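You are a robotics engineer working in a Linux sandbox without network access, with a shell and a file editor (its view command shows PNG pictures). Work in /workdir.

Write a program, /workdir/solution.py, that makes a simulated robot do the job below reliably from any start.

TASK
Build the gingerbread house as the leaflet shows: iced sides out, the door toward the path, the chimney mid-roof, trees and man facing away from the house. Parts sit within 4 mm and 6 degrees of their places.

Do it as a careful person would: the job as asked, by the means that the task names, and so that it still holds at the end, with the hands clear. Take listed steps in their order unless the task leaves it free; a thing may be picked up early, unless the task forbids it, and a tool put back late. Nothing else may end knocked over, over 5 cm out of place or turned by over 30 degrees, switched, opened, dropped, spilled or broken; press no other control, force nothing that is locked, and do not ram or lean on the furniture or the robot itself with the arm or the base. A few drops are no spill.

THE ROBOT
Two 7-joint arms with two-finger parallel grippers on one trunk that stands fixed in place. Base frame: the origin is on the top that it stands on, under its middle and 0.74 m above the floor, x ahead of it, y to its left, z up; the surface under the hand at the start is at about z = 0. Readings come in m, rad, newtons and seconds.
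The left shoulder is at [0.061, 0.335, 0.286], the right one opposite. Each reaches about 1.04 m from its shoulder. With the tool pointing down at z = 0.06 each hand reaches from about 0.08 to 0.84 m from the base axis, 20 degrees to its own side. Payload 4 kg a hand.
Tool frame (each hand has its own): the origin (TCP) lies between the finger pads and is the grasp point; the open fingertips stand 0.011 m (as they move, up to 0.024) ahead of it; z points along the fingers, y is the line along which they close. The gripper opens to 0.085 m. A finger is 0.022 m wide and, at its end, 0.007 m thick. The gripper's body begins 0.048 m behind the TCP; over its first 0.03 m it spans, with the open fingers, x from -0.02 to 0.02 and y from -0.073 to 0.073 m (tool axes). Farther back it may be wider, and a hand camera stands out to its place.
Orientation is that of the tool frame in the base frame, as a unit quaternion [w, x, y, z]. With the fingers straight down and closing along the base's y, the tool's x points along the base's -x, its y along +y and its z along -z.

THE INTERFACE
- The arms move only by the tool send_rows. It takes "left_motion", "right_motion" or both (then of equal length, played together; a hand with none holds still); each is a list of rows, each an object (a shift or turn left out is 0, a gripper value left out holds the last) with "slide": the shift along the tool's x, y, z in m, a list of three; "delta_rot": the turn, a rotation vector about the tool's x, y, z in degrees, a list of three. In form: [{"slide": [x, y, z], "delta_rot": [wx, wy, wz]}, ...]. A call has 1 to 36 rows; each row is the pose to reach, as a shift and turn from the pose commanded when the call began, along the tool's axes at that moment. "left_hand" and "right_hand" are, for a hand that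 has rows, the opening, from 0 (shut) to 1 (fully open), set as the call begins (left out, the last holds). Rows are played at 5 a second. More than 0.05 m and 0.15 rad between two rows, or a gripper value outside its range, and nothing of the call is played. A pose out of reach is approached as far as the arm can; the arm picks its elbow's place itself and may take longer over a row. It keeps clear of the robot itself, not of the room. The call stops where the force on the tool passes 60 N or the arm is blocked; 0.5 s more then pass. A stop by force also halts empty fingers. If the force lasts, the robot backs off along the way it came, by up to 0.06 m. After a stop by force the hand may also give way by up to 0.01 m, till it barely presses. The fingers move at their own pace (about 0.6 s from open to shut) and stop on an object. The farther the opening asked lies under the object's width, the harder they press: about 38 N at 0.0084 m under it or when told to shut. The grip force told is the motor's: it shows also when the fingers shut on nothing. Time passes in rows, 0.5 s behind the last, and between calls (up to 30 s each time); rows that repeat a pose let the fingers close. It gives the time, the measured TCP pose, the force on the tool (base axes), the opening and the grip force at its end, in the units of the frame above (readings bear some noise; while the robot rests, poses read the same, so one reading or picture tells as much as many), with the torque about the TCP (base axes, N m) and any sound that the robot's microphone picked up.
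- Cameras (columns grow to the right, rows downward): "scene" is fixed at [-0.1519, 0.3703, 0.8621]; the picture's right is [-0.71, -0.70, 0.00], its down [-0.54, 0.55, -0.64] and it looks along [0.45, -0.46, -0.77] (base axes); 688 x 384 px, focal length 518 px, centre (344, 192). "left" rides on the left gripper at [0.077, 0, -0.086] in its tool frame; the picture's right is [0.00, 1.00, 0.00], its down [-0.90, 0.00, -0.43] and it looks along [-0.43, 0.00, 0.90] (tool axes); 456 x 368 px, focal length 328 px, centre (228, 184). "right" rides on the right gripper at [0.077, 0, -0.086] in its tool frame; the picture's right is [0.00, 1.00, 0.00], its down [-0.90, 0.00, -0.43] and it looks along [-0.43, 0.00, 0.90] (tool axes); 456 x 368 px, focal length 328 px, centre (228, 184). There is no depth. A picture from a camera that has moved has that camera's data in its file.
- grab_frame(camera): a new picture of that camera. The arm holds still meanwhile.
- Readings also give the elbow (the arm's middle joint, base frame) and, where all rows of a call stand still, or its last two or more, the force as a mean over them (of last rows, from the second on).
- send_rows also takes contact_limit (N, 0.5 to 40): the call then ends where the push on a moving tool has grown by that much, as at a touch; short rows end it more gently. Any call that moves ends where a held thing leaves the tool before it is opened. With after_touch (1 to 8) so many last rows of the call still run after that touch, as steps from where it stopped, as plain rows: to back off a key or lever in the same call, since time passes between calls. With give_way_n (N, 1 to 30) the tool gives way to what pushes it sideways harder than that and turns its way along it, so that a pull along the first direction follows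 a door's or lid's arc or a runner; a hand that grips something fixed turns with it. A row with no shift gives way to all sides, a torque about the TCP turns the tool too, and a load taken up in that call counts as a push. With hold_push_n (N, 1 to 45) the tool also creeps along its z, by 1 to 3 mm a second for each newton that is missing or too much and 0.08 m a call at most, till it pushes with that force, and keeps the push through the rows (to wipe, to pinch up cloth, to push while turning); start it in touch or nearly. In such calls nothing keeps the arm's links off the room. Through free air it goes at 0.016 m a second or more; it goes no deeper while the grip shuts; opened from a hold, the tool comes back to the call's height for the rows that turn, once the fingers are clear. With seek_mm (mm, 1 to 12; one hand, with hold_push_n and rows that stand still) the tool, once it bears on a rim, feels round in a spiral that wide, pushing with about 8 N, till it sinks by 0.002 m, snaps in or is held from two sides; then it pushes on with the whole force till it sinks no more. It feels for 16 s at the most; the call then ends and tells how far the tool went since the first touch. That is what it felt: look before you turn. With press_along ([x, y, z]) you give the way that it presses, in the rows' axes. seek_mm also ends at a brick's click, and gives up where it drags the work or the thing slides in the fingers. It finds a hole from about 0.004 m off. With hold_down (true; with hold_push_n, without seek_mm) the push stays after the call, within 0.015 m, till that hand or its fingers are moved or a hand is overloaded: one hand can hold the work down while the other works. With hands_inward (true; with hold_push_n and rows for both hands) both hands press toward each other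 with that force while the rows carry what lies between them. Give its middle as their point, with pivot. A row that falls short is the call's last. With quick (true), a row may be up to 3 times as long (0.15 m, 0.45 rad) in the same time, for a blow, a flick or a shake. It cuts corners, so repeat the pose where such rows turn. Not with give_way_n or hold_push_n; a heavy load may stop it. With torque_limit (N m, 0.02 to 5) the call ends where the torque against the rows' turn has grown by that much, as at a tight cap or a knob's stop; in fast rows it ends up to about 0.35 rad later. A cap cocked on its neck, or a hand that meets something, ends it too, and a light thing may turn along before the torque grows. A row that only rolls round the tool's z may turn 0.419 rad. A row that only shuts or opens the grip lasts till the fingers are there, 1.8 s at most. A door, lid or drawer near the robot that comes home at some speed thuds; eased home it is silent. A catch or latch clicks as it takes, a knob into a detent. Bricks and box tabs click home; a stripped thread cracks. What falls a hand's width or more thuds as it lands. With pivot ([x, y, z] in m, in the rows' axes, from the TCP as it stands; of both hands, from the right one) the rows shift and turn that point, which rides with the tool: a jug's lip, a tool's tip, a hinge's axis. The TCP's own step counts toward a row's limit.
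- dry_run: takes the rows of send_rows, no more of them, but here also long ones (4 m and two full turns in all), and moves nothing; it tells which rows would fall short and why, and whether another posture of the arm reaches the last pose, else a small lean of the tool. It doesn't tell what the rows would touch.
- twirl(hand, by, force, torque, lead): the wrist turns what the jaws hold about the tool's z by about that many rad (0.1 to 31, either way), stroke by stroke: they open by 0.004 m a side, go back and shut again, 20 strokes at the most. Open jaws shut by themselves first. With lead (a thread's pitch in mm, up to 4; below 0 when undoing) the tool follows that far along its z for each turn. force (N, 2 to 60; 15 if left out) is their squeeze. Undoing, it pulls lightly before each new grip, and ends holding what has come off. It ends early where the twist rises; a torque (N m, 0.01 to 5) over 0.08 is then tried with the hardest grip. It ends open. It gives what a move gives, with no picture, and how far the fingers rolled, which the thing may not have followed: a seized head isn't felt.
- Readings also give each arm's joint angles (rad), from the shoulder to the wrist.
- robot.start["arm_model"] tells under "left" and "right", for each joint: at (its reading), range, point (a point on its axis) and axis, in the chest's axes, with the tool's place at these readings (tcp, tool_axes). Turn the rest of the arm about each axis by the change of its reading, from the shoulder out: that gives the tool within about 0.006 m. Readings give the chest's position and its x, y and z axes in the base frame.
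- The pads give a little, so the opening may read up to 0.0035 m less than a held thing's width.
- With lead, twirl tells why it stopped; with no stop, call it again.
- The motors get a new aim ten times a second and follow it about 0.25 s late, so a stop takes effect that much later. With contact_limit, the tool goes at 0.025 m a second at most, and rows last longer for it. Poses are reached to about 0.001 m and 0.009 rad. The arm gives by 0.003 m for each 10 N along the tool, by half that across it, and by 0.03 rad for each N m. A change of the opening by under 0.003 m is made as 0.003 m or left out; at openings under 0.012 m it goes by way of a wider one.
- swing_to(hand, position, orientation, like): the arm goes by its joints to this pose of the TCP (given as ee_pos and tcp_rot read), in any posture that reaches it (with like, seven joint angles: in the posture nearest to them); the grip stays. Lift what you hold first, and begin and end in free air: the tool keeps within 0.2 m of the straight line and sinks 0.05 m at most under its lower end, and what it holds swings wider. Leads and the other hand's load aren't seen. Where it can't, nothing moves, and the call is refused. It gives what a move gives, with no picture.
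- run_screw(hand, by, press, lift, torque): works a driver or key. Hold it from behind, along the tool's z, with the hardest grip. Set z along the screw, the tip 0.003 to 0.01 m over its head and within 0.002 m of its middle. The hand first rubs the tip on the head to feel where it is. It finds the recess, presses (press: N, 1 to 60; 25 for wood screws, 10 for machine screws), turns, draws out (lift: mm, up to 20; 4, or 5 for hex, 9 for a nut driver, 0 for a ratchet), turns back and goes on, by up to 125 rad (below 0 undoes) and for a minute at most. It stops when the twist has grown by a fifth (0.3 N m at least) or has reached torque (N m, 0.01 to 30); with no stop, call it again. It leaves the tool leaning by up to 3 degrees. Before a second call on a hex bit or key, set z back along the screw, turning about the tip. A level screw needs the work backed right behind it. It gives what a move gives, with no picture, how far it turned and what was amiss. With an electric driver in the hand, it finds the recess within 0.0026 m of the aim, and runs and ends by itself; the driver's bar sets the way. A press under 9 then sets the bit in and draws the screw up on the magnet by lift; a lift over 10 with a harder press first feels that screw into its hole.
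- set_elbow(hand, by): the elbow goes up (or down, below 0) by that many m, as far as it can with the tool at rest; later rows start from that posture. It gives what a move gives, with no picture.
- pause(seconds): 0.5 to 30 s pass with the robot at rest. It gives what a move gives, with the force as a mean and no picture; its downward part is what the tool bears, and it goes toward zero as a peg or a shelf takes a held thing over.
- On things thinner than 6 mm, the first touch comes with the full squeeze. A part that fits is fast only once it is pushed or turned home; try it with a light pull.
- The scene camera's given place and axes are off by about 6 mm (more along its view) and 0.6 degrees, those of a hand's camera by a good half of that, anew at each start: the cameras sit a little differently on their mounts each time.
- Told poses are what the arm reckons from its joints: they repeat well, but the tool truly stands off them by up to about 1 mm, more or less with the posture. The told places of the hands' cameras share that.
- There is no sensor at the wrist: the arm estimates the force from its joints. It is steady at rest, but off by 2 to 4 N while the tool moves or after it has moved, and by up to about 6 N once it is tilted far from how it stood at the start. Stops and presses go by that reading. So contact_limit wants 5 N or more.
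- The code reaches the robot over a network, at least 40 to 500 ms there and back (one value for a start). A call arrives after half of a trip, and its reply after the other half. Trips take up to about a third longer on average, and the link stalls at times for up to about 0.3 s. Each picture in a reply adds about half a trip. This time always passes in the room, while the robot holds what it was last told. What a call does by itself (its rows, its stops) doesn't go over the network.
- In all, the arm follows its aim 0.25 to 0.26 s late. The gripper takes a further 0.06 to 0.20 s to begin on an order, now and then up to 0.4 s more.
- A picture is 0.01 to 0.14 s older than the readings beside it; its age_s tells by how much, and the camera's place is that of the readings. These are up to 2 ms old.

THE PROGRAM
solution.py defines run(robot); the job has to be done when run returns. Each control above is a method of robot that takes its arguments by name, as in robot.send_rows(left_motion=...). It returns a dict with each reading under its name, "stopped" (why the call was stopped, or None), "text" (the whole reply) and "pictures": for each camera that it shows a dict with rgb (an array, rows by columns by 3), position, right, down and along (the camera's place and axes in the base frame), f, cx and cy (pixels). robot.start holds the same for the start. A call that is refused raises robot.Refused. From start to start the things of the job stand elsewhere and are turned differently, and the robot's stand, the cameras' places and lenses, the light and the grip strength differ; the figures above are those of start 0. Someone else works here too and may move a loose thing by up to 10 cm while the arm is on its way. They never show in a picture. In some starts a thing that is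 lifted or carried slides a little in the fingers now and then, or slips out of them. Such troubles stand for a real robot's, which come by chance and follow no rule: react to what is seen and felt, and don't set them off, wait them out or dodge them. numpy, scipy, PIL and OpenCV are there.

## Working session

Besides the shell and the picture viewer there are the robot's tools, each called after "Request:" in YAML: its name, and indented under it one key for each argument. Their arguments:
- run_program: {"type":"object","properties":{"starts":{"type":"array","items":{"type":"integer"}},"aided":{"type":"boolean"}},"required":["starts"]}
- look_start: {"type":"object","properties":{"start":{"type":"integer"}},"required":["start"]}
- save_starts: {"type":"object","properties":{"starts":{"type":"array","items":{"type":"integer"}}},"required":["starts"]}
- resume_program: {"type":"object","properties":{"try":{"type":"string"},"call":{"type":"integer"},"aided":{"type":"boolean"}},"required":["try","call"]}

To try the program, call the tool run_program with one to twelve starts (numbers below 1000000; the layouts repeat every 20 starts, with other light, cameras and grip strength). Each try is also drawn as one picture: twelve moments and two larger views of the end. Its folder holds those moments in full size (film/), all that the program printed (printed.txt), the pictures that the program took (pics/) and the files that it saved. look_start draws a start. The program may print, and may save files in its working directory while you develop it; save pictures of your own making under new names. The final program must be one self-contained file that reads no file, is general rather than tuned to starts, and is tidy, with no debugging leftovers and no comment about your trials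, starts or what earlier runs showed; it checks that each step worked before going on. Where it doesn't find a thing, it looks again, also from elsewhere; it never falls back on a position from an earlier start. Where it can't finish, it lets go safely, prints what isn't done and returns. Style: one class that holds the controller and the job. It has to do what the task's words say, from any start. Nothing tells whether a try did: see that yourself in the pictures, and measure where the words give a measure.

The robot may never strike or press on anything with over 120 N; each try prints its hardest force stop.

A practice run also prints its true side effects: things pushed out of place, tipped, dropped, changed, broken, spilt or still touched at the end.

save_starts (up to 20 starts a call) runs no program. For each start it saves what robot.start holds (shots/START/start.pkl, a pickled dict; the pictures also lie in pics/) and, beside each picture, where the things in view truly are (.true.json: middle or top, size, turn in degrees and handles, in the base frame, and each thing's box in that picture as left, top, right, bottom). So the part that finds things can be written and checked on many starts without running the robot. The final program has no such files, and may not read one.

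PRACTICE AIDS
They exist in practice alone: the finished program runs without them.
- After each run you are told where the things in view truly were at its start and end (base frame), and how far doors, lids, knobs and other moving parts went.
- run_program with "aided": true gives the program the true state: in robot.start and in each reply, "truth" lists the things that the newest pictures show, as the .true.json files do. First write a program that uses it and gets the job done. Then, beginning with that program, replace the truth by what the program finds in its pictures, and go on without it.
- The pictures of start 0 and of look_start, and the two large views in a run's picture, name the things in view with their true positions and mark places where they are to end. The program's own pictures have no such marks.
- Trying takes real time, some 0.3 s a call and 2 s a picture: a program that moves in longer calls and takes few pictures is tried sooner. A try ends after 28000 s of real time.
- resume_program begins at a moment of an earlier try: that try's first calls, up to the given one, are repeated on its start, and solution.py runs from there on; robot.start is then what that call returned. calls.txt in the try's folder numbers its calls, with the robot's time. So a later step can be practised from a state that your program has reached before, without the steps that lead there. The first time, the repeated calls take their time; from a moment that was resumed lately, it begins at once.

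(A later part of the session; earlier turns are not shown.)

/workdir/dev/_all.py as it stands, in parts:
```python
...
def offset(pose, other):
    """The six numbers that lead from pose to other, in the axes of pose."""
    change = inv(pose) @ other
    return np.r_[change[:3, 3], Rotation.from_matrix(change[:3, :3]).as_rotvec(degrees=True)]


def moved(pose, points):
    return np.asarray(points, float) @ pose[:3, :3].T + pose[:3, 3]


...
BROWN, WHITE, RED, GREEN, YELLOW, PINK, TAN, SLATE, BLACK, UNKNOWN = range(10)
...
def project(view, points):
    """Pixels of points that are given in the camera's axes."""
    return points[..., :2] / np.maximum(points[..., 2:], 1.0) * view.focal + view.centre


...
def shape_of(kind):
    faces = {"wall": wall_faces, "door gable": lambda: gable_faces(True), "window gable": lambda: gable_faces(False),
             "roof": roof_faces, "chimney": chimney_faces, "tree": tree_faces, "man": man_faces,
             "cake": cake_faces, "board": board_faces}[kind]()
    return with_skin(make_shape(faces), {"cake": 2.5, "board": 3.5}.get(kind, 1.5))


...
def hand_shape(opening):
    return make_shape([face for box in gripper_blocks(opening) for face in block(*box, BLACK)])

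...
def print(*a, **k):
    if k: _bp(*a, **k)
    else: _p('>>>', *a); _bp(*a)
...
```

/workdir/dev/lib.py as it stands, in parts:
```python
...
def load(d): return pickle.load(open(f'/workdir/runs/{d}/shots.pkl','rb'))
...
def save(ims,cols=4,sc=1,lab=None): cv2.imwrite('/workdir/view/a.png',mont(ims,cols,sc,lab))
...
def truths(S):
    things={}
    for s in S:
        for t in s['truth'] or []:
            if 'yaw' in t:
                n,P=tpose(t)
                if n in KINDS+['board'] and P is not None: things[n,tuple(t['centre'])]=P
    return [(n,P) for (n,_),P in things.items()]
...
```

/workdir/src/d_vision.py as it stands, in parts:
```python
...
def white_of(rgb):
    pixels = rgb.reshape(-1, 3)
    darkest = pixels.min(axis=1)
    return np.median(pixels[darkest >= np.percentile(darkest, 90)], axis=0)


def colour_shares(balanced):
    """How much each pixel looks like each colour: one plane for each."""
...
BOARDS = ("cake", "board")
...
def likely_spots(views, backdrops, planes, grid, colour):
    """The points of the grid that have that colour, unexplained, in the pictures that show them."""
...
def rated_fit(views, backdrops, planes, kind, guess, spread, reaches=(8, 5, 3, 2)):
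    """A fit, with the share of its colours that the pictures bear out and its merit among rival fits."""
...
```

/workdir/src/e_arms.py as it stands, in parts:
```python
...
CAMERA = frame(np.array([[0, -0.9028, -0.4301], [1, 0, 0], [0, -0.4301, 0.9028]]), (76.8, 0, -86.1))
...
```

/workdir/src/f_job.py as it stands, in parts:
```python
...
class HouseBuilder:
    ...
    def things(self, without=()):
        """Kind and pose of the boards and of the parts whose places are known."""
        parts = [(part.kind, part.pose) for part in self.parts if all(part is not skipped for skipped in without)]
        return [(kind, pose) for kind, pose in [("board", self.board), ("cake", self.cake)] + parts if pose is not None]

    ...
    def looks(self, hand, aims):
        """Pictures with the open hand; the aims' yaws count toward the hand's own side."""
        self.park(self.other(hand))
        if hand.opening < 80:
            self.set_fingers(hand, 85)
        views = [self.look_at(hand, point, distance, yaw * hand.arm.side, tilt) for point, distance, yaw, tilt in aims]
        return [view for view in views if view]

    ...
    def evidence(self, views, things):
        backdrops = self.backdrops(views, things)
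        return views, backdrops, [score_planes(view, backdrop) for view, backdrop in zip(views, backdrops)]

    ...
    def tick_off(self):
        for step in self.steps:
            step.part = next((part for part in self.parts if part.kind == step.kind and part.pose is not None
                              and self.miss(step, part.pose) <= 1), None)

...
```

```bash
cd /workdir; cut -c1-190 runs/016_start38/log.txt | sed -e 's/ cpu[0-9]*//' -e 's/  */ /g' | head -150
```

```text
[ 0.0 c0] SURVEY
[ 10.7 c4] find cake [288.4 40.9 22. -0. -0. -93.5] sup 0.31 ERR [5.4 3.9 0. ] yaw -93.5/-94.0 tilt 0
[ 27.0 c11] calibrate left True sup 0.87 [ 4.1 -2.4 1.5 0.5 0.2 -0.1] ERR [ 0.5 -1.3 0. ] yaw -93.3/-94.0 tilt 0
[ 60.0 c25] calibrate right True sup 0.86 [ 3.3 1.5 7.5 0. 0.2 -0. ] ERR [0.6 0.3 0. ] yaw -94.3/-94.0 tilt 0
[ 72.0 c31] find board [334.9 25.6 12. 0. 0. 0.9] sup 0.50 ERR [ 0.9 -0.4 1. ] yaw 0.9/-89.0 tilt 0
[ 72.0 c31] part wall [296. 212.8 12.5 -1.1 -0.1 -89.1] ERR [ 0.4 -1.7 -0.3] yaw -89.1/-89.0 tilt 0
[ 72.0 c31] part wall [236.5 210.8 12.7 -1.1 -0.5 -88.9] ERR [ 0.7 -2.6 -0.1] yaw -88.9/-89.0 tilt 0
[ 72.0 c31] part door gable [360.4 219.9 10.9 -1.3 0.5 -89.1] ERR [ 0.4 -0.6 -1.3] yaw -89.1/-89.0 tilt 0
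[ 72.0 c31] part window gable [432.1 222.1 10.6 -0.2 -0.1 -88.7] ERR [ 1.1 -0.7 -1.6] yaw -88.7/-89.0 tilt 0
[ 72.0 c31] part roof [ 401.4 -163.5 15. -69.6 69.2 -68.7] ERR [ 1.4 -1.2 -1.4] yaw -89.5/-89.0 tilt 0
[ 72.0 c31] part roof [ 301.1 -164.7 14.5 -68.9 68.4 -68.8] ERR [ 1.1 -0.3 -1.3] yaw -89.3/-89.0 tilt 0
[ 72.0 c31] part chimney [ 306.9 -257.7 11.7 0.8 -1.6 128.2] ERR [-0.1 0.8 -0.1] yaw 128.3/-51.0 tilt 0
[ 72.0 c31] part tree [ 258.9 -252.9 10.6 1.4 1. -90. ] ERR [-0.2 1.2 -1.7] yaw -90.0/-89.0 tilt 0
[ 72.0 c31] part tree [ 256.9 -119.9 11.9 -0.9 0.3 -85. ] ERR [ 0.3 0.3 -0.5] yaw -85.0/-89.0 tilt 0
[ 72.0 c31] part man [ 258.1 -187.1 11.4 -0.6 -0.2 -89.3] ERR [ 0.3 0.2 -0.6] yaw -89.3/-89.0 tilt 0
[ 72.0 c31] done [0, 0, 0, 0, 0, 0, 0, 0, 0, 0]
[ 72.0 c31] PLAN wall [236.5 210.8 12.7 -1.1 -0.5 -88.9] right grasp [ 0. 0. 46.9 0. 180. 0. ] w 5.8 cost 0.00 
[ 110.6 c35] refit L13 wall [-2.8 0.7 -1. 0.4 0.4 -0.7] sup 0.86 share 0.71 len 102 ERR [ 1.1 -0.1 -1.2] yaw -89.5/-89.0 tilt 0
[ 116.9 c37] fingers right ask 4.5 w 5.5 F 6.3
[ 120.1 c40] held L14 wall [-0.1 0.4 -0.5 0.3 0.7 0.4] sup 0.98 len 55 w 5.5 ERR [ 1.2 -0.6 -0.2] yaw -90.0/-90.0 tilt 0
[ 125.8 c42] held L15 wall [-0.1 0.3 -0.3 0.2 0.5 0.4] sup 0.99 len 56 w 5.5 ERR [ 0.9 0.5 -0.4] yaw -4.2/-4.0 tilt 0
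[ 125.8 c42] cake [-0.7 0.6 0. 0. 0. 0. ] sup 0.95 len 368 ERR [1.3 1. 0. ] yaw -94.2/-94.0 tilt 0
[ 128.3 c44] held L16 wall [-0. 0.3 -0.5 0.1 0.7 0.4] sup 0.97 len 61 w 5.5 ERR [ 0.4 0.1 -0.2] yaw -4.2/-4.0 tilt 0
[ 128.3 c44] cake [ 0.2 -0. 0. 0. 0. -0. ] sup 0.93 len 263 ERR [1.2 0.8 0. ] yaw -94.2/-94.0 tilt 0
[ 131.9 c45] STOP stopped in row 10 (right hand): the force on the tool changed by as much as was asked; the commanded pose now [[-0.4, 0.0, 1.3]]
[ 131.9 c46] held L17 wall [-0.1 0.3 -0. 0.1 1.2 0.4] sup 0.95 len 63 w 5.5 ERR [ 1.1 0.8 -1. ] yaw -4.2/-4.0 tilt 0
[ 131.9 c46] miss set_in 0.25 [ 0.8 0.2 -0.2 0.2 0.6 0.1]
[ 148.6 c53] cake [-0.1 -0.3 0. 0. 0. -0.1] sup 0.83 len 861 ERR [0.9 0.9 0. ] yaw -94.3/-94.0 tilt 0
[ 148.6 c53] refit L19 wall [-0.6 -0.1 0.2 -0.1 -0.4 0. ] sup 0.93 share 0.68 len 323 ERR [ 0.4 0.8 -0.8] yaw -4.1/-4.0 tilt 0
[ 148.6 c53] miss check 0.13 [ 0.4 0.1 -0. 0.1 0.2 0.2]
[ 148.6 c53] PLAN wall [296. 212.8 12.5 -1.1 -0.1 -89.1] right grasp [ 5.1 0. 50.2 178.5 0. -23.5] w 5.8 cost 0.38 
[ 155.6 c57] refit L20 wall [-1.7 0.3 0.4 0.3 0.1 -0.5] sup 0.90 share 0.63 len 130 ERR [ 0.5 -0.1 0. ] yaw -89.6/-89.0 tilt 0
[ 161.4 c59] fingers right ask 4.5 w 5.5 F 5.9
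[ 164.6 c62] held L21 wall [-0.5 0.4 0.6 0.3 -0.4 0.4] sup 0.91 len 64 w 5.5 ERR [-0.3 0.6 0.5] yaw -90.1/-90.0 tilt 0
[ 179.9 c66] held L22 wall [-0.7 0.4 0.7 0.4 -0.7 0.4] sup 0.99 len 69 w 5.5 ERR [0.5 0.6 0.4] yaw 175.3/176.0 tilt 1
[ 179.9 c66] cake [-0.2 0. 0. 0. 0. 0.1] sup 0.93 len 240 ERR [1. 1.1 0. ] yaw -94.3/-94.0 tilt 0
[ 182.4 c68] held L23 wall [-0.9 0.5 -2.8 0.3 0.5 0.3] sup 0.96 len 63 w 5.5 ERR [-0.3 1. 3.3] yaw 176.3/177.0 tilt 0
[ 182.4 c68] cake [ 0.2 0. 0. 0. 0. -0.1] sup 0.95 len 218 ERR [0.9 0.9 0. ] yaw -94.4/-94.0 tilt 0
[ 184.4 c70] held L24 wall [-0.7 0.4 0.9 0.3 -0.6 0.4] sup 0.97 len 70 w 5.5 ERR [1. 0.6 0.2] yaw 175.3/176.0 tilt 1
[ 184.4 c70] cake [ 0.1 -0.1 0. 0. 0. 0.1] sup 0.89 len 205 ERR [0.8 0.8 0. ] yaw -94.3/-94.0 tilt 0
[ 186.4 c72] held L25 wall [-0.7 0.4 1.1 0.3 -0.6 0.3] sup 0.97 len 69 w 5.5 ERR [ 1.4 0.8 -0. ] yaw 175.8/176.0 tilt 0
[ 186.4 c72] cake [-0.2 -0. 0. 0. 0. 0. ] sup 0.86 len 206 ERR [0.8 1. 0. ] yaw -94.3/-94.0 tilt 0
[ 189.5 c73] STOP stopped in row 8 (right hand): the force on the tool changed by as much as was asked; the commanded pose now l [[0.1, 0.1, 0.9]]
[ 189.5 c74] held L26 wall [-1.1 0.4 2.5 0.4 -0.1 0.4] sup 0.95 len 61 w 6.1 ERR [ 1.9 0.3 -2. ] yaw 175.8/176.0 tilt 0
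[ 189.5 c74] miss set_in 0.40 [-0.3 0.4 -1.2 0.1 -0.8 0.1]
[ 199.2 c79] cake [ 0.3 -0.1 0. 0. 0. 0.1] sup 0.88 len 701 ERR [0.7 0.8 0. ] yaw -94.2/-94.0 tilt 0
[ 199.2 c79] refit L28 wall [ 0.7 -0.1 1.3 -0.4 0.7 -0.1] sup 0.89 share 0.67 len 355 ERR [ 0.8 0.2 -0.7] yaw 175.7/176.0 tilt 0
[ 199.2 c79] miss check 0.20 [ 0.6 0.3 0.1 -0.2 -0. -0.1]
[ 199.2 c79] PLAN door gable [360.4 219.9 10.9 -1.3 0.5 -89.1] left grasp [ 0. 0. 83.8 180. 0. 0. ] w 5.8 cost 0.00 
[ 213.5 c85] refit L29 door gable [-0. 1.2 1.1 0.6 0.2 0.3] sup 0.93 share 0.48 len 175 ERR [ 1.1 -0.8 -0.2] yaw -88.8/-89.0 tilt 0
[ 219.6 c87] fingers left ask 4.5 w 5.5 F 5.8
[ 222.6 c90] held L30 door gable [ 0.3 -0.1 -0. 0. 0.3 -0.5] sup 0.86 len 107 w 5.5 ERR [ 1. -0.8 -0. ] yaw -88.1/-89.0 tilt 0
[ 226.8 c92] held L31 door gable [ 1.2 0.1 -5.9 0.3 0.3 -0.1] sup 0.96 len 71 w 5.5 ERR [ 0.6 -2.3 5.9] yaw -94.8/-95.0 tilt 0
[ 226.8 c92] cake [2. 0.1 0. 0. 0. 0.9] sup 0.82 len 680 ERR [ 0.6 -1.2 0. ] yaw -93.3/-94.0 tilt 0
[ 229.5 c94] held L32 door gable [ 0.9 0. -9.7 0.4 -0. 0.3] sup 0.91 len 44 w 5.5 ERR [ 0.1 -1.1 9.6] yaw -93.8/-94.0 tilt 0
[ 229.5 c94] cake [-0.2 -0.2 0. 0. 0. -0. ] sup 0.83 len 716 ERR [ 0.4 -0.9 0. ] yaw -93.3/-94.0 tilt 0
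[ 236.8 c96] STOP stopped in row 4 (left hand): the force on the tool changed by as much as was asked; the commanded pose now li [[1.0, 0.0, 0.9]]
[ 236.8 c97] held L33 door gable [ 1.8 0.1 -9.2 0.5 0.3 0.4] sup 0.91 len 35 w 5.5 ERR [ 0.4 -2.5 9. ] yaw -93.4/-93.0 tilt 0
[ 236.8 c97] miss set_in 2.80 [ 1.1 0.1 9.2 0.3 -0.1 -0.1]
[ 242.7 c100] held L34 door gable [ 0. -0.2 -0.2 -0.4 0.6 -0.4] sup 0.92 len 68 w 5.5 ERR [ 0.8 -1. -0.4] yaw -92.2/-93.0 tilt 1
[ 242.7 c100] cake [0.3 0.1 0. 0. 0. 0. ] sup 0.84 len 690 ERR [ 0.5 -1.2 0. ] yaw -93.3/-94.0 tilt 0
[ 245.1 c102] held L35 door gable [ 0.8 -0.1 -3.1 -0.3 -0.6 -0.4] sup 0.80 len 63 w 5.5 ERR [ 0.9 -1.7 3. ] yaw -93.5/-94.0 tilt 1
[ 245.1 c102] cake [-0. 0. 0. 0. 0. -0.] sup 0.84 len 710 ERR [ 0.5 -1.2 0. ] yaw -93.3/-94.0 tilt 0
[ 247.0 c104] held L36 door gable [ 0.9 -0.1 -4.1 -0.3 -0.6 -0.4] sup 0.78 len 65 w 5.5 ERR [ 0.7 -1.1 3.9] yaw -93.1/-93.0 tilt 1
[ 247.0 c104] cake [-0.1 -0.2 0. 0. 0. 0. ] sup 0.83 len 721 ERR [ 0.3 -1.1 0. ] yaw -93.2/-94.0 tilt 0
[ 254.9 c106] STOP stopped in row 7 (left hand): the force on the tool changed by as much as was asked; the commanded pose now li [[1.3, 0.6, 2.9]]
[ 254.9 c107] held L37 door gable [ 0.3 -0.2 -7.2 0.5 0.7 0.5] sup 0.80 len 65 w 5.5 ERR [ 1.1 -1.9 6.9] yaw -93.9/-93.0 tilt 0
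[ 254.9 c107] miss set_in 2.24 [ 1.3 1.8 7.1 1.1 -1.4 -0.7]
[ 261.1 c110] held L38 door gable [ 0.3 -0.3 -0.4 -0.4 -0.3 -0.4] sup 0.92 len 65 w 5.5 ERR [ 0.8 -0.3 -0.2] yaw -92.6/-93.0 tilt 2
[ 261.1 c110] cake [ 0.2 0.4 0. 0. 0. -0.1] sup 0.82 len 687 ERR [ 0.8 -1.3 0. ] yaw -93.3/-94.0 tilt 0
[ 263.4 c112] held L39 door gable [ 0.7 -0.2 -2. -0.4 -0.7 -0.4] sup 0.83 len 64 w 5.5 ERR [-0.2 -1.2 1.4] yaw -93.0/-93.0 tilt 0
[ 263.4 c112] cake [ 0.1 -0.5 0. 0. 0. 0. ] sup 0.84 len 712 ERR [ 0.3 -1.4 0. ] yaw -93.3/-94.0 tilt 0
[ 271.5 c114] STOP stopped in row 8 (left hand): the force on the tool changed by as much as was asked; the commanded pose now li [[0.3, 0.4, 1.8]]
[ 271.5 c115] held L40 door gable [ 0.9 -0.3 -3.4 0.5 -0. 0.4] sup 0.94 len 56 w 5.5 ERR [ 0.4 -1.9 3.1] yaw -94.2/-94.0 tilt 0
[ 271.5 c115] miss set_in 1.00 [ 0.1 0.2 3.3 0.6 -0.5 -0.9]
[ 280.5 c120] cake [0.1 0.1 0. 0. 0. 0. ] sup 0.85 len 1203 ERR [ 0.4 -1.5 0. ] yaw -93.3/-94.0 tilt 0
[ 280.5 c120] refit L42 door gable [-0.2 -1.1 -3.9 -0.8 0.3 0.8] sup 0.93 share 0.85 len 312 ERR [ 0.1 -2. -0.8] yaw -93.4/-94.0 tilt 0
[ 280.5 c120] miss check 0.22 [ 0.1 -0.3 -0.6 -0.2 -0.1 -0.1]
[ 280.5 c120] PLAN window gable [432.1 222.1 10.6 -0.2 -0.1 -88.7] left grasp [ 0. 0. 83.8 0. 180. 0. ] w 5.8 cost 0.00 
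[ 297.4 c126] refit L43 window gable [ 1.1 -0.2 0.8 -0.2 0.1 -0. ] sup 0.95 share 0.64 len 88 ERR [ 1.1 -0.9 -0.8] yaw -88.7/-89.0 tilt 0
[ 303.7 c128] fingers left ask 4.5 w 5.5 F 6.9
[ 306.7 c131] held L44 window gable [-0.4 -0.1 -0.3 -0.3 0. -0.4] sup 0.99 len 55 w 5.5 ERR [ 1. -1. -0.2] yaw -88.3/-89.0 tilt 0
[ 318.5 c135] held L45 window gable [-0.5 -0.2 -0.6 -0.3 0.1 -0.3] sup 1.01 len 42 w 5.5 ERR [ 1.2 -1.5 0.5] yaw 86.4/86.0 tilt 0
[ 318.5 c135] cake [ 0.9 0.4 0. 0. 0. -0.1] sup 0.81 len 588 ERR [ 0.7 -2.4 0. ] yaw -93.4/-94.0 tilt 0
[ 321.0 c137] held L46 window gable [-0.4 -0.1 -1.2 -0.2 0.5 -0.3] sup 1.00 len 31 w 5.5 ERR [ 0.4 -1.4 0.8] yaw 86.4/86.0 tilt 0
[ 321.0 c137] cake [-0.1 -0.1 0. 0. 0. 0. ] sup 0.83 len 558 ERR [ 0.6 -2.3 0. ] yaw -93.4/-94.0 tilt 0
[ 329.1 c139] STOP stopped in row 8 (left hand): the force on the tool changed by as much as was asked; the commanded pose now li [[-0.1, 0.0, 1.4]]
[ 329.1 c140] held L47 window gable [-0.1 -0. -3.7 -0.3 0.7 -0.2] sup 0.98 len 30 w 5.5 ERR [-0.1 -2.1 3.1] yaw 86.8/86.0 tilt 0
[ 329.1 c140] miss set_in 1.00 [ 0.3 -0.4 3.3 -0.2 0.2 0.1]
[ 338.3 c145] cake [-0.5 -0.1 0. 0. 0. 0.2] sup 0.83 len 792 ERR [ 0.6 -1.8 0. ] yaw -93.2/-94.0 tilt 0
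[ 338.3 c145] refit L49 window gable [ 0.7 -0.4 -3.3 -0.1 -0.1 0.2] sup 0.92 share 0.75 len 274 ERR [ 0.2 -1.5 -0.2] yaw 87.0/86.0 tilt 0
[ 338.3 c145] miss check 0.22 [ 0.2 -0.7 -0. -0.3 0.1 0.1]
[ 338.3 c145] PLAN roof [ 401.4 -163.5 15. -69.6 69.2 -68.7] left grasp [ 0. -28.8 34. 0. 127.3 127.3] w 18.6 cost 0.00 
[ 348.2 c149] refit L50 roof [ 1.3 0.6 -0.6 0. -1. 0. ] sup 1.00 share 0.72 len 486 ERR [ 0.8 -1.9 -1.9] yaw -88.6/-89.0 tilt 0
[ 354.4 c151] fingers left ask 15.8 w 18.0 F 4.9
[ 357.4 c154] held L51 roof [ 1.2 -0.3 -0.7 -0.5 0. 0.2] sup 0.96 len 365 w 18.0 ERR [ 0.3 -0.9 -0.9] yaw -88.5/-89.0 tilt 0
[ 374.5 c159] held L52 roof [ 1.2 -0.1 -0.2 -0.2 -0.4 0.3] sup 0.98 len 327 w 18.0 ERR [ 0.7 -0.2 -0.9] yaw -3.5/-4.0 tilt 40
[ 374.5 c159] cake [0.1 0.1 0. 0. 0. 0. ] sup 0.82 len 533 ERR [ 0.7 -1.9 0. ] yaw -93.1/-94.0 tilt 0
[ 377.3 c161] held L53 roof [ 1.2 -0.2 -0.2 -0.2 -0.4 0.3] sup 0.95 len 321 w 18.0 ERR [ 0.5 -0.7 -1.3] yaw -3.5/-4.0 tilt 40
[ 377.3 c161] cake [-0.3 -0. 0. 0. 0. -0.1] sup 0.86 len 443 ERR [ 0.7 -1.6 0. ] yaw -93.2/-94.0 tilt 0
[ 381.3 c163] held L54 roof [ 1.4 -0. -0.5 -0. -0.6 0.3] sup 0.98 len 302 w 18.0 ERR [-0. -0.6 -1.4] yaw -3.1/-4.0 tilt 40
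[ 381.3 c163] miss set_in 0.16 [ 0.3 0.3 0.3 -0.1 -0.1 0.1]
[ 391.3 c168] cake [-0.2 -0.3 0. 0. 0. -0. ] sup 0.81 len 792 ERR [ 0.4 -1.4 0. ] yaw -93.3/-94.0 tilt 0
[ 391.3 c168] refit L56 roof [ 0.2 0.4 -0.4 -0.4 -0.2 -0.2] sup 1.00 share 0.78 len 874 ERR [-0. -0.5 -2.1] yaw -3.1/-3.0 tilt 40
[ 391.3 c168] miss check 0.31 [ 0.6 0.8 -0.2 -0.4 -0.3 -0.1]
[ 391.3 c168] PLAN roof [ 301.1 -164.7 14.5 -68.9 68.4 -68.8] left grasp [ 0. -28.8 34. 0. 127.3 127.3] w 18.6 cost 0.00 
[ 404.3 c173] refit L57 roof [ 1.3 0.2 -0.1 -0.7 -0.7 -0.1] sup 1.00 share 0.76 len 488 ERR [ 1. -1.2 -1.9] yaw -88.6/-89.0 tilt 0
[ 410.6 c175] fingers left ask 15.8 w 18.0 F 4.8
[ 414.0 c178] held L58 roof [ 0.9 -0.1 -0.3 0. 0.2 0.1] sup 0.96 len 364 w 18.0 ERR [ 1. -1.2 -1.5] yaw -88.6/-89.0 tilt 0
[ 422.9 c181] held L59 roof [ 0.9 0.4 -0.6 0.6 0.5 0.2] sup 0.97 len 328 w 18.0 ERR [ 0.4 -1. 0.1] yaw 176.8/176.0 tilt 40
[ 422.9 c181] cake [-1.4 -0.1 0. 0. 0. 0.2] sup 0.81 len 470 ERR [0.4 0. 0. ] yaw -93.1/-94.0 tilt 0
[ 425.7 c183] held L60 roof [ 0.8 0.6 -0.1 0.9 0.1 0.2] sup 0.96 len 318 w 18.0 ERR [ 1.1 -1. -0.5] yaw 176.5/176.0 tilt 41
[ 425.7 c183] cake [-0.2 0.1 0. 0. 0. -0.1] sup 0.91 len 333 ERR [0.5 0.3 0. ] yaw -93.2/-94.0 tilt 0
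[ 430.2 c184] STOP stopped in row 13 (left hand): the force on the tool changed by as much as was asked; the commanded pose now l [[1.6, 1.7, 0.3]]
[ 430.2 c185] held L61 roof [ 0.9 0.8 -0.8 1.3 0.4 0.2] sup 0.98 len 286 w 18.0 ERR [ 1.1 -0.4 -0.2] yaw 177.2/176.0 tilt 40
[ 430.2 c185] miss set_in 0.46 [-0.8 -0.5 1.2 -0.6 -0.1 0.5]
[ 440.3 c190] cake [1.3 0.5 0. 0. 0. 0.1] sup 0.82 len 646 ERR [ 0.9 -1.1 0. ] yaw -93.1/-94.0 tilt 0
[ 440.3 c190] refit L63 roof [ 0.2 2. -0.2 0.1 -0.4 -1. ] sup 0.99 share 0.80 len 843 ERR [ 0.2 -2.4 -1.9] yaw 176.8/177.0 tilt 40
[ 440.3 c190] miss check 0.25 [-0.5 0.7 0. -0.4 -0.4 -0.6]
[ 440.3 c190] PLAN chimney [ 306.9 -257.7 11.7 0.8 -1.6 128.2] left grasp [ 0. 0. 43.2 0. 180. 0. ] w 23.8 cost 0.00 
[ 451.7 c195] refit L64 chimney [-1.6 0.7 0.2 0.5 1.3 0.7] sup 0.98 share 0.55 len 61 ERR [ 0.1 -0.5 0.1] yaw 129.0/-51.0 tilt 0
[ 458.0 c197] fingers left ask 21.0 w 23.2 F 6.3
[ 461.3 c200] held L65 chimney [-0.7 -0. 0.4 -0.2 0.4 -0.5] sup 0.96 len 39 w 23.2 ERR [-0.1 -0.6 -0.8] yaw 129.6/-51.0 tilt 0
[ 466.5 c202] held L66 chimney [ 1.1 -0.2 -1.8 -0.9 2.6 -1.2] sup 0.94 len 22 w 23.2 ERR [ 0.6 -3.8 2.2] yaw 87.8/-93.0 tilt 0
[ 466.5 c202] cake [0.7 0.2 0. 0. 0. 0. ] sup 0.92 len 918 ERR [ 1.1 -1.8 0. ] yaw -93.1/-94.0 tilt 0
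[ 469.1 c204] held L67 chimney [-0.9 -0.1 0.6 -0.3 0.3 -0.5] sup 0.95 len 17 w 23.2 ERR [ 0.8 -0.4 0.1] yaw 85.9/-94.0 tilt 3
[ 469.1 c204] cake [-0.2 -0.2 0. 0. 0. -0. ] sup 0.90 len 890 ERR [ 0.8 -1.6 0. ] yaw -93.1/-94.0 tilt 0
[ 471.1 c206] held L68 chimney [-0.9 0. 0.6 0. 0.2 -0.4] sup 0.97 len 17 w 23.2 ERR [ 0.7 -1.1 -0.1] yaw 86.8/-93.0 tilt 1
[ 471.1 c206] cake [-0.2 -0.1 0. 0. 0. -0. ] sup 0.91 len 899 ERR [ 0.8 -1.4 0. ] yaw -93.1/-94.0 tilt 0
[ 475.2 c208] held L69 chimney [-0.6 -0.1 0.2 -0.3 0.4 -0.5] sup 1.00 len 17 w 23.2 ERR [ 0.6 -0.9 0.1] yaw 87.0/-93.0 tilt 0
[ 475.2 c208] miss set_in 0.29 [ 0.8 -0.1 -0.5 0.5 -0.5 -179.9]
[ 484.4 c213] cake [ 0.1 0.2 0. 0. 0. -0. ] sup 0.93 len 1906 ERR [ 1. -1.6 0. ] yaw -93.1/-94.0 tilt 0
[ 484.4 c213] refit L71 chimney [ 0.7 -0.5 0.3 -0.5 0.2 -0.1] sup 1.01 share 0.58 len 108 ERR [ 0.9 -1.1 0.4] yaw 86.8/-94.0 tilt 0
[ 484.4 c213] miss check 0.10 [ -0.1 0. -0.3 -0.7 -0.3 180. ]
[ 484.4 c213] PLAN tree [ 256.9 -119.9 11.9 -0.9 0.3 -85. ] right grasp [ -4.1 0. 48.1 0. 165. 0. ] w 5.8 cost 0.38 
[ 498.5 c218] refit L72 tree [0.6 0.4 0.5 1. 0.5 1. ] sup 0.63 share 0.59 len 45 ERR [ 0.3 -0.6 -0. ] yaw -84.0/-89.0 tilt 0
[ 504.7 c220] fingers right ask 4.5 w 6.4 F 6.7
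[ 507.9 c223] held L73 tree [-0.4 0.1 2.3 -0.1 -0.5 0.1] sup 0.87 len 22 w 5.5 ERR [ 0.3 -0.6 -0.8] yaw -84.3/-84.0 tilt 1
[ 513.1 c225] held L74 tree [-0.1 0.1 1.9 -0.1 -0.7 0.1] sup 0.95 len 21 w 5.5 ERR [ 0.5 -0.5 -0.2] yaw -92.9/-93.0 tilt 1
[ 513.1 c225] cake [ 0.3 0.4 0. 0. 0. -0.3] sup 0.57 len 239 ERR [ 1.4 -1.9 0. ] yaw -93.4/-94.0 tilt 0
[ 515.5 c227] held L75 tree [-0.2 0.1 2. -0.1 -0.5 0.1] sup 0.78 len 22 w 5.5 ERR [ 0.7 -0.8 0.3] yaw -93.5/-93.0 tilt 1
[ 515.5 c227] cake [ 0.7 -0.1 0. 0. 0. 0.1] sup 0.56 len 205 ERR [ 1.2 -2.6 0. ] yaw -93.4/-94.0 tilt 0
[ 519.0 c228] STOP stopped in row 10 (right hand): the force on the tool changed by as much as was asked; the commanded pose now [[0.3, -0.8, 2.3]]
[ 519.0 c229] held L76 tree [ 0.4 0.2 1.7 -0.1 0.5 0.1] sup 0.87 len 21 w 5.5 ERR [ 0.7 0.4 -0. ] yaw -93.5/-93.0 tilt 1
[ 519.0 c229] miss set_in 0.64 [-2.1 0.1 0.3 -0.1 0.9 -0.1]
[ 528.4 c234] cake [-2.5 -1.1 0. 0. 0. -0.9] sup 0.85 len 615 ERR [ 0.2 -0. 0. ] yaw -94.2/-94.0 tilt 0
[ 528.4 c234] refit L78 tree [-0.3 -0.3 0.4 0.6 -0.6 0.5] sup 0.94 share 0.67 len 134 ERR [0.1 0.1 0.4] yaw -93.0/-93.0 tilt 0
[ 528.4 c234] miss check 0.34 [ 0.6 -0.6 0.7 0.6 0.3 1.2]
[ 528.4 c234] PLAN tree [ 258.9 -252.9 10.6 1.4 1. -90. ] left grasp [ 0. 0. 61.8 180. 0. 0. ] w 5.8 cost 0.80 
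[ 548.0 c241] refit L79 tree [ 0.8 1. -0.2 0.2 0.3 -0.3] sup 0.75 share 0.74 len 40 ERR [ 0.6 0.2 -1.9] yaw -90.3/-89.0 tilt 0
```

```bash
cd /workdir && cat > lg <<'E'
#!/bin/sh
# lg run pattern [context]
sed -e 's/ cpu[0-9]*//' -e 's/  */ /g' -e 's/\[ /[/g' -e 's/ \]/]/g' -e 's/stopped in row \([0-9]*\) (\([a-z]*\) hand): the force on the tool changed[^[]*/touch row \1 /' runs/$1/log.txt | grep -E ${3:+-B$3} "$2" | cut -c1-${W:-170}
E
chmod +x lg; for r in 31 32 33 34 42; do echo == $r; ./lg 016_start$r 'PLAN (tree|man|chim)|>>>|TEXT|None$|None $|done|STOP stop' | uniq | head -40; done
```

```text
== 31
[77.0 c31] done [0, 0, 0, 0, 0, 0, 0, 0, 0, 0]
[387.6 c159] >>> Looking again: the roof has moved in the fingers so that it cannot be set in.
[467.9 c192] done [1, 1, 1, 1, 1, 0, 0, 0, 0, 0]
[533.2 c217] PLAN chimney [237.6 -252.4 11.8 0.9 0.4 -23.1] left grasp [0. 0. 43.2 180. 0. 0.] w 23.8 cost 0.00 
[581.1 c241] PLAN tree [199. -108.8 11.7 -1. -0.3 -88.6] right grasp [-4.7 0. 40.7 0. 150. 0.] w 5.8 cost 0.75 
[644.2 c272] PLAN tree [201.3 -243.7 10.8 0. -0. -90.1] left grasp [4.1 0. 48.1 178.5 0. -23.5] w 5.8 cost 0.38 
[658.8 c275] >>> Looking again: the left hand did not get where it was sent.
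[727.7 c304] done [1, 1, 1, 1, 1, 1, 1, 1, 0, 0]
[727.7 c304] PLAN tree [201.5 -243. 11. 0.6 0.4 -90.5] left grasp [4.1 0. 48.1 178.5 0. -23.5] w 5.8 cost 0.38 
[741.6 c307] >>> Looking again: the left hand did not get where it was sent.
[806.4 c334] done [1, 1, 1, 1, 1, 1, 1, 1, 0, 0]
[806.4 c334] PLAN tree [201.3 -243.5 11. 0.2 0.3 -90.3] left grasp [4.1 0. 48.1 178.5 0. -23.5] w 5.8 cost 0.38 
[819.8 c337] >>> Looking again: the left hand did not get where it was sent.
[884.9 c364] done [1, 1, 1, 1, 1, 1, 1, 1, 0, 0]
[884.9 c364] PLAN tree [201.3 -243.5 10.7 0. 0.2 -90.5] left grasp [4.1 0. 48.1 178.5 0. -23.5] w 5.8 cost 0.38 
[898.3 c367] >>> Looking again: the left hand did not get where it was sent.
[964.0 c394] done [1, 1, 1, 1, 1, 1, 1, 1, 0, 0]
[964.0 c394] PLAN tree [201.8 -243.1 11.1 0.7 0.5 -90.9] left grasp [4.1 0. 48.1 178.5 0. -23.5] w 5.8 cost 0.38 
[977.3 c397] >>> Looking again: the left hand did not get where it was sent.
[1042.4 c424] done [1, 1, 1, 1, 1, 1, 1, 1, 0, 0]
[1042.4 c424] PLAN man [199.8 -176.2 12. -2.2 0.2 -89.1] left grasp [9.8 0. 66.5 178.5 0. -23.5] w 5.8 cost 1.98 
[1191.9 c488] done [1, 1, 1, 1, 1, 1, 1, 1, 0, 1]
[1197.6 c489] >>> Not in place: tree.
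== 32
[63.7 c31] part roof None 
[63.7 c31] part chimney None 
[63.7 c31] part tree None 
[63.7 c31] part man None 
[63.7 c31] done [0, 0, 0, 0, 0, 0, 0, 0, 0, 0]
[119.9 c43] done [0, 0, 0, 0, 0, 0, 0, 0, 0, 0]
[446.2 c189] PLAN chimney [327.3 -326. 12.6 0.7 0.2 -55.6] left grasp [-6.5 0. 45.5 178.5 0. 23.5] w 23.8 cost 0.38 
[501.1 c222] PLAN tree [248.1 -191.1 10.8 0.4 0. -89.2] right grasp [-4.7 0. 40.7 0. 150. 0.] w 5.8 cost 0.75 
[543.0 c247] PLAN tree [250.4 -326.5 11. 0.3 -0.4 -88.3] left grasp [0. 0. 61.8 180. 0. 0.] w 5.8 cost 0.80 
[560.6 c251] >>> Looking again: the left hand did not get where it was sent.
[619.4 c280] done [1, 1, 1, 1, 1, 1, 1, 1, 0, 0]
[619.4 c280] PLAN tree [250.4 -326.6 11.3 -0.2 -0.1 -88.8] left grasp [0. 0. 61.8 180. 0. 0.] w 5.8 cost 0.80 
[635.8 c283] >>> Looking again: the left hand did not get where it was sent.
[692.9 c310] done [1, 1, 1, 1, 1, 1, 1, 1, 0, 0]
[692.9 c310] PLAN tree [250.5 -326.3 11.4 0.4 0.1 -89.1] left grasp [0. 0. 61.8 180. 0. 0.] w 5.8 cost 0.80 
[709.2 c313] >>> Looking again: the left hand did not get where it was sent.
[764.9 c340] done [1, 1, 1, 1, 1, 1, 1, 1, 0, 0]
[764.9 c340] PLAN tree [250.3 -326.4 11.6 -0.2 -0.1 -89.2] left grasp [0. 0. 61.8 180. 0. 0.] w 5.8 cost 0.80 
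[781.4 c343] >>> Looking again: the left hand did not get where it was sent.
[839.4 c370] done [1, 1, 1, 1, 1, 1, 1, 1, 0, 0]
[839.4 c370] PLAN tree [250.1 -326.6 11.3 -0.1 0.1 -88.6] left grasp [0. 0. 61.8 180. 0. 0.] w 5.8 cost 0.80 
[856.7 c373] >>> Looking again: the left hand did not get where it was sent.
[913.1 c400] done [1, 1, 1, 1, 1, 1, 1, 1, 0, 0]
[913.1 c400] >>> Looking again: there is no way to take hold of the man.
[975.3 c427] done [1, 1, 1, 1, 1, 1, 1, 1, 0, 0]
[975.3 c427] >>> Looking again: there is no way to take hold of the man.
[1036.3 c454] done [1, 1, 1, 1, 1, 1, 1, 1, 0, 0]
[1036.3 c454] >>> Looking again: there is no way to take hold of the man.
[1098.7 c481] done [1, 1, 1, 1, 1, 1, 1, 1, 0, 0]
[1098.7 c481] >>> Looking again: there is no way to take hold of the man.
[1161.0 c508] done [1, 1, 1, 1, 1, 1, 1, 1, 0, 0]
[1161.0 c508] >>> Looking again: there is no way to take hold of the man.
[1223.8 c535] done [1, 1, 1, 1, 1, 1, 1, 1, 0, 0]
[1299.1 c569] done [1, 1, 1, 1, 1, 1, 1, 1, 0, 0]
[1304.0 c570] >>> Not in place: tree, man.
== 33
[75.5 c31] done [0, 0, 0, 0, 0, 0, 0, 0, 0, 0]
[437.2 c172] PLAN chimney [412. -297.8 13. 0.5 2.4 -122.6] right grasp [0. 0. 43.2 0. 180. 0.] w 23.8 cost 0.00 
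[489.3 c195] PLAN tree [252. -129.7 11.6 0.3 -0.1 -87.6] right grasp [-4.7 0. 40.7 0. 150. 0.] w 5.8 cost 0.75 
[553.7 c232] PLAN tree [256. -263.9 10.7 -0. 0.2 -87.8] left grasp [0. 0. 61.8 180. 0. 0.] w 5.8 cost 0.80 
[606.2 c255] PLAN man [253.4 -196.6 11.9 -0.5 0.4 -88.1] left grasp [9.8 0. 66.5 178.5 0. -23.5] w 5.8 cost 1.98 
[626.6 c264] >>> Looking again: the man has moved in the fingers so that it cannot be set in.
[705.5 c297] done [1, 1, 1, 1, 1, 1, 1, 1, 1, 0]
[705.5 c297] PLAN man [254.4 -197.4 13.3 -1.4 -2.3 -87.6] left grasp [9.8 0. 66.5 178.5 0. -23.5] w 5.8 cost 1.98 
[739.3 c310] >>> Looking again: the man has moved in the fingers so that it cannot be set in.
[818.4 c342] done [1, 1, 1, 1, 1, 1, 1, 1, 1, 0]
[818.4 c342] PLAN man [254.4 -197.9 13.1 -2.3 -2.3 -88.2] left grasp [9.8 0. 66.5 178.5 0. -23.5] w 5.8 cost 1.98 
[885.2 c378] >>> Looking again: the man does not go into its place.
[964.4 c410] done [1, 1, 1, 1, 1, 1, 1, 1, 1, 0]
[964.4 c410] >>> Looking again: there is no way to take hold of the man.
[1041.5 c437] done [1, 1, 1, 1, 1, 1, 1, 1, 1, 0]
[1041.5 c437] >>> Looking again: there is no way to take hold of the man.
[1113.2 c464] done [1, 1, 1, 1, 1, 1, 1, 1, 1, 0]
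[1203.8 c498] done [1, 1, 1, 1, 1, 1, 1, 1, 1, 0]
[1209.5 c499] >>> Not in place: man.
== 34
[63.3 c31] part chimney None 
[63.3 c31] part tree None 
[63.3 c31] part man None 
[63.3 c31] done [0, 0, 0, 0, 0, 0, 0, 0, 0, 0]
[121.5 c44] part chimney None 
[121.5 c44] part tree None 
[121.5 c44] part man None 
[121.5 c44] done [0, 0, 0, 0, 0, 0, 0, 0, 0, 0]
[183.9 c58] part chimney None 
[183.9 c58] part tree None 
[183.9 c58] part man None 
[183.9 c58] done [0, 0, 0, 0, 0, 0, 0, 0, 0, 0]
[531.8 c225] PLAN tree [234.4 -120.5 10.6 0.2 0. -93.] right grasp [-4.1 0. 48.1 0. 165. 0.] w 5.8 cost 0.38 
[555.0 c236] >>> Looking again: the tree has moved in the fingers so that it cannot be set in.
[626.2 c271] part chimney None 
[626.2 c271] part tree None 
[626.2 c271] part man None 
[626.2 c271] done [1, 1, 1, 1, 1, 1, 0, 0, 0, 0]
[677.1 c283] part chimney None 
[677.1 c283] part tree None 
[677.1 c283] part man None 
[677.1 c283] done [1, 1, 1, 1, 1, 1, 0, 0, 0, 0]
[739.5 c297] part chimney None 
[739.5 c297] part tree None 
[739.5 c297] part man None 
[739.5 c297] done [1, 1, 1, 1, 1, 1, 0, 0, 0, 0]
[739.5 c297] PLAN tree [234.2 -119.6 11.3 0.1 -0. -92.8] right grasp [-4.7 0. 40.7 0. 150. 0.] w 5.8 cost 0.75 
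[788.9 c307] >>> Looking again: the tree has moved in the fingers so that it cannot be set in.
[860.9 c341] part chimney None 
[860.9 c341] part tree None 
[860.9 c341] part man None 
[860.9 c341] done [1, 1, 1, 1, 1, 1, 0, 0, 0, 0]
[912.3 c353] part chimney None 
[912.3 c353] part tree None 
[912.3 c353] part man None 
[912.3 c353] done [1, 1, 1, 1, 1, 1, 0, 0, 0, 0]
[976.9 c368] part chimney None 
[976.9 c368] part tree None 
[976.9 c368] part man None 
[976.9 c368] done [1, 1, 1, 1, 1, 1, 0, 0, 0, 0]
== 42
[71.8 c31] part chimney None 
[71.8 c31] done [0, 0, 0, 0, 0, 0, 0, 0, 0, 0]
[131.3 c43] part chimney None 
[131.3 c43] done [0, 0, 0, 0, 0, 0, 0, 0, 0, 0]
[180.8 c57] part chimney None 
[180.8 c57] done [0, 0, 0, 0, 0, 0, 0, 0, 0, 0]
[534.7 c205] PLAN tree [244.5 -121.6 11.4 0.2 0.5 -90.3] right grasp [-4.1 0. 48.1 0. 165. 0.] w 5.8 cost 0.38 
[577.8 c226] PLAN tree [243.9 -256.8 11. -0. -0.2 -90.] left grasp [0. 0. 61.8 180. 0. 0.] w 5.8 cost 0.80 
[638.6 c254] PLAN man [243.2 -189.2 11.4 -1.7 0.4 -91.3] left grasp [9.8 0. 66.5 178.5 0. -23.5] w 5.8 cost 1.98 
[804.1 c329] part chimney None 
[804.1 c329] done [1, 1, 1, 1, 1, 1, 0, 1, 1, 1]
[841.1 c341] part chimney None 
[841.1 c341] done [1, 1, 1, 1, 1, 1, 0, 1, 1, 1]
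[889.9 c356] part chimney None 
[889.9 c356] done [1, 1, 1, 1, 1, 1, 0, 1, 1, 1]
[911.7 c358] >>> Not in place: chimney.
```

```bash
cd /workdir && ls runs/016_start31/pics | head -12; ls runs/016_start31/pics | wc -l; du -sh runs/016_start31; df -h /workdir | tail -1; sed -n '270,280p' runs/016_start31/calls.txt | cut -c1-400; sed -n '246,254p' runs/016_start32/calls.txt | cut -c1-400
```

```text
000_left.json
000_left.png
000_right.json
000_right.png
000_scene.json
000_scene.png
005_left.json
005_left.png
008_left.json
008_left.png
010_left.json
010_left.png
360
52M	runs/016_start31
/dev/vda        252G  2.5G   79G   4% /
270 639.4 s grab_frame
271 644.2 s send_rows
272 644.6 s grab_frame
273 650.6 s send_rows
274 652.9 s send_rows
275 658.8 s send_rows
276 660.9 s send_rows
277 664.0 s send_rows
278 664.5 s grab_frame
279 669.1 s send_rows
280 669.5 s grab_frame
246 543.0 s send_rows
247 543.1 s grab_frame
248 548.9 s send_rows
249 550.5 s send_rows
250 555.4 s send_rows
251 560.6 s send_rows
252 562.2 s send_rows
253 565.5 s send_rows
254 565.6 s grab_frame
```

```bash
cd /workdir && cat > dev/rp.py <<'E'
from dev.lib import *
from PIL import Image
import json
class Run:
    def __init__(s,name):
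        s.d=f'/workdir/runs/{name}'; s.L=pickle.load(open(s.d+'/looks.pkl','rb'))
        s.files=sorted([f for f in glob.glob(s.d+'/pics/*.png') if not f.split('/')[-1].startswith('000_')],key=lambda f:int(f.split('/')[-1].split('_')[0]))
        assert len(s.files)==len(s.L),(len(s.files),len(s.L))
        s.mount={};s.tint={}
        for l in s.L:
            if l['tint'] is not None: s.mount[l['cam']]=l['mount']; s.tint[l['cam']]=l['tint']
    def view(s,i,mount=None):
        l=s.L[i]; raw=np.array(Image.open(s.files[i]).convert('RGB')); w=white_of(raw); c=l['cam']
        rgb=(raw/(s.tint[c]*w.mean())).astype(np.float32)
        return SimpleNamespace(pose=l['tool']@CAMERA@(s.mount[c] if mount is None else mount),tool=l['tool'],focal=327.9,rgb=rgb,shares=colour_shares(rgb),centre=np.array([227.5,183.5]),tint=w/w.mean(),raw=raw,
            hands=[(hand_shape(round(o)),P) for o,P in l['hands']],opening=l['hands'][c=='right'][0],cam=c)
    def builder(s,i=None):
        start=pickle.load(open('/workdir/shots/0/start.pkl','rb')); b=HouseBuilder(SimpleNamespace(start=start))
        if i is not None:
            for k,P in s.L[i]['things']:
                if k in BOARDS: setattr(b,k,P)
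                else: next(p for p in b.parts if p.kind==k and p.pose is None).pose=P
            if b.cake is not None: b.tick_off()
        return b
    def truth(s,idx): return truths([dict(truth=s.L[i]['truth']) for i in idx])
def six(P): return None if P is None else offset(np.eye(4),P)
def bgr(v): return v.raw[...,::-1].copy()
E
cat > dev/t16.py <<'E'
from dev.rp import *
for n in('016_start32','016_start34','016_start42'):
    r=Run(n); print([(i,l['by'],l['cam']) for i,l in enumerate(r.L[:15])])
    V=[r.view(i) for i in range(1,13)]; b=r.builder(13); T=r.truth(range(13))
    for p in b.parts: p.pose=None
    ev=b.evidence(V,b.things()); grid=np.mgrid[20:600:5,-450:450:5,3:165:6].reshape(3,-1).T.astype(float)
    sp=likely_spots(*ev,grid,BROWN); print(n,len(sp))
    for j,(k,P) in enumerate(T):
        if k in BOARDS: continue
        d=cKDTree(moved(P,shape_of(k).skin)).query(sp)[0]
        f=rated_fit(*b.evidence(V,[x for i,x in enumerate(T) if i!=j]),k,P,(6,6,6,8,8,8))
        print('  ',k,six(P)[:3],(d<4).sum(),'sup %.2f share %.2f len %d'%(f.support,f.share,f.length))
r=Run('016_start34'); save([bgr(r.view(i)) for i in (4,5,6,10,11,12)],3)
E
python -m dev.t16
```

```text
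[(0, 'look_at', 'left'), (1, 'look_at', 'left'), (2, 'look_at', 'left'), (3, 'look_at', 'left'), (4, 'look_at', 'left'), (5, 'look_at', 'left'), (6, 'look_at', 'left'), (7, 'look_at', 'right'), (8, 'look_at', 'right'), (9, 'look_at', 'right'), (10, 'look_at', 'right'), (11, 'look_at', 'right'), (12, 'look_at', 'right'), (13, 'look_at', 'right'), (14, 'look_at', 'right')]
016_start32 12844
   wall [228. 144.  12.] 556 sup 0.87 share 0.75 len 319
   wall [288. 145.  12.] 603 sup 0.84 share 0.75 len 416
   door gable [353. 151.  12.] 677 sup 0.81 share 0.76 len 496
   window gable [423. 152.  12.] 641 sup 0.91 share 0.73 len 409
   roof [ 291.01 -235.63   15.  ] 618 sup 0.96 share 0.59 len 1765
   roof [ 391.01 -233.63   15.  ] 637 sup 0.96 share 0.58 len 1362
   chimney [ 326. -326.   12.] 70 sup 0.81 share 0.36 len 170
   tree [ 247. -191.   12.] 141 sup 0.86 share 0.70 len 192
   man [ 248. -258.   12.] 123 sup 0.89 share 0.56 len 75
   tree [ 249. -326.   12.] 142 sup 0.87 share 0.58 len 88
[(0, 'look_at', 'left'), (1, 'look_at', 'left'), (2, 'look_at', 'left'), (3, 'look_at', 'left'), (4, 'look_at', 'left'), (5, 'look_at', 'left'), (6, 'look_at', 'left'), (7, 'look_at', 'right'), (8, 'look_at', 'right'), (9, 'look_at', 'right'), (10, 'look_at', 'right'), (11, 'look_at', 'right'), (12, 'look_at', 'right'), (13, 'look_at', 'right'), (14, 'look_at', 'right')]
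016_start34 13501
   wall [235. 215.  12.] 592 sup 0.83 share 0.71 len 296
   wall [295. 212.  12.] 627 sup 0.88 share 0.74 len 380
   door gable [361. 213.  12.] 713 sup 0.85 share 0.71 len 472
   window gable [430. 210.  12.] 697 sup 0.92 share 0.69 len 418
   roof [ 274.05 -167.12   15.  ] 676 sup 0.98 share 0.64 len 1803
   roof [ 374.05 -173.12   15.  ] 666 sup 0.96 share 0.65 len 1440
   tree [ 233. -120.   12.] 136 sup 0.79 share 0.68 len 205
   man [ 230. -187.   12.] 138 sup 0.85 share 0.57 len 60
   tree [ 227. -255.   12.] 134 sup 0.82 share 0.65 len 85
[(0, 'look_at', 'left'), (1, 'look_at', 'left'), (2, 'look_at', 'left'), (3, 'look_at', 'left'), (4, 'look_at', 'left'), (5, 'look_at', 'left'), (6, 'look_at', 'left'), (7, 'look_at', 'right'), (8, 'look_at', 'right'), (9, 'look_at', 'right'), (10, 'look_at', 'right'), (11, 'look_at', 'right'), (12, 'look_at', 'right'), (13, 'look_at', 'right'), (14, 'look_at', 'right')]
016_start42 12862
   wall [233. 214.  12.] 593 sup 0.88 share 0.71 len 266
   wall [293. 213.  12.] 626 sup 0.85 share 0.73 len 365
   door gable [358. 218.  12.] 685 sup 0.87 share 0.75 len 426
   window gable [428. 217.  12.] 657 sup 0.93 share 0.74 len 378
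   roof [ 287.01 -166.37   15.  ] 615 sup 0.92 share 0.58 len 1974
   roof [ 387.01 -167.37   15.  ] 607 sup 0.87 share 0.56 len 1661
   tree [ 245. -121.   12.] 164 sup 0.84 share 0.70 len 190
   man [ 244. -188.   12.] 144 sup 0.83 share 0.56 len 79
   tree [ 243. -256.   12.] 123 sup 0.86 share 0.60 len 92
   chimney [ 286. -302.   12.] 15 sup 0.51 share 0.25 len 158
```

```bash
cd /workdir && cat > dev/t17.py <<'E'
from dev.rp import *
out=[]
for n in('016_start34','016_start42'):
    r=Run(n); V=[r.view(i) for i in range(1,13)]; b=r.builder(13)
    ev=b.evidence(V,b.things()); grid=np.mgrid[20:600:5,-450:450:5,3:165:6].reshape(3,-1).T.astype(float)
    sp=likely_spots(*ev,grid,BROWN); print(len(sp),np.histogram(sp[:,2],range(0,180,20))[0])
    for i in (5,9,10,11):
        im=bgr(V[i]); 
        for p in project(V[i],moved(inv(V[i].pose),sp)): cv2.circle(im,tuple(np.rint(p).astype(int)),0,(255,255,0),-1)
        out.append(im)
save(out,4)
E
python -m dev.t17
```

```text
1234 [218 596 266 124  30   0   0   0]
518 [ 90 197 133  80  18   0   0   0]
```

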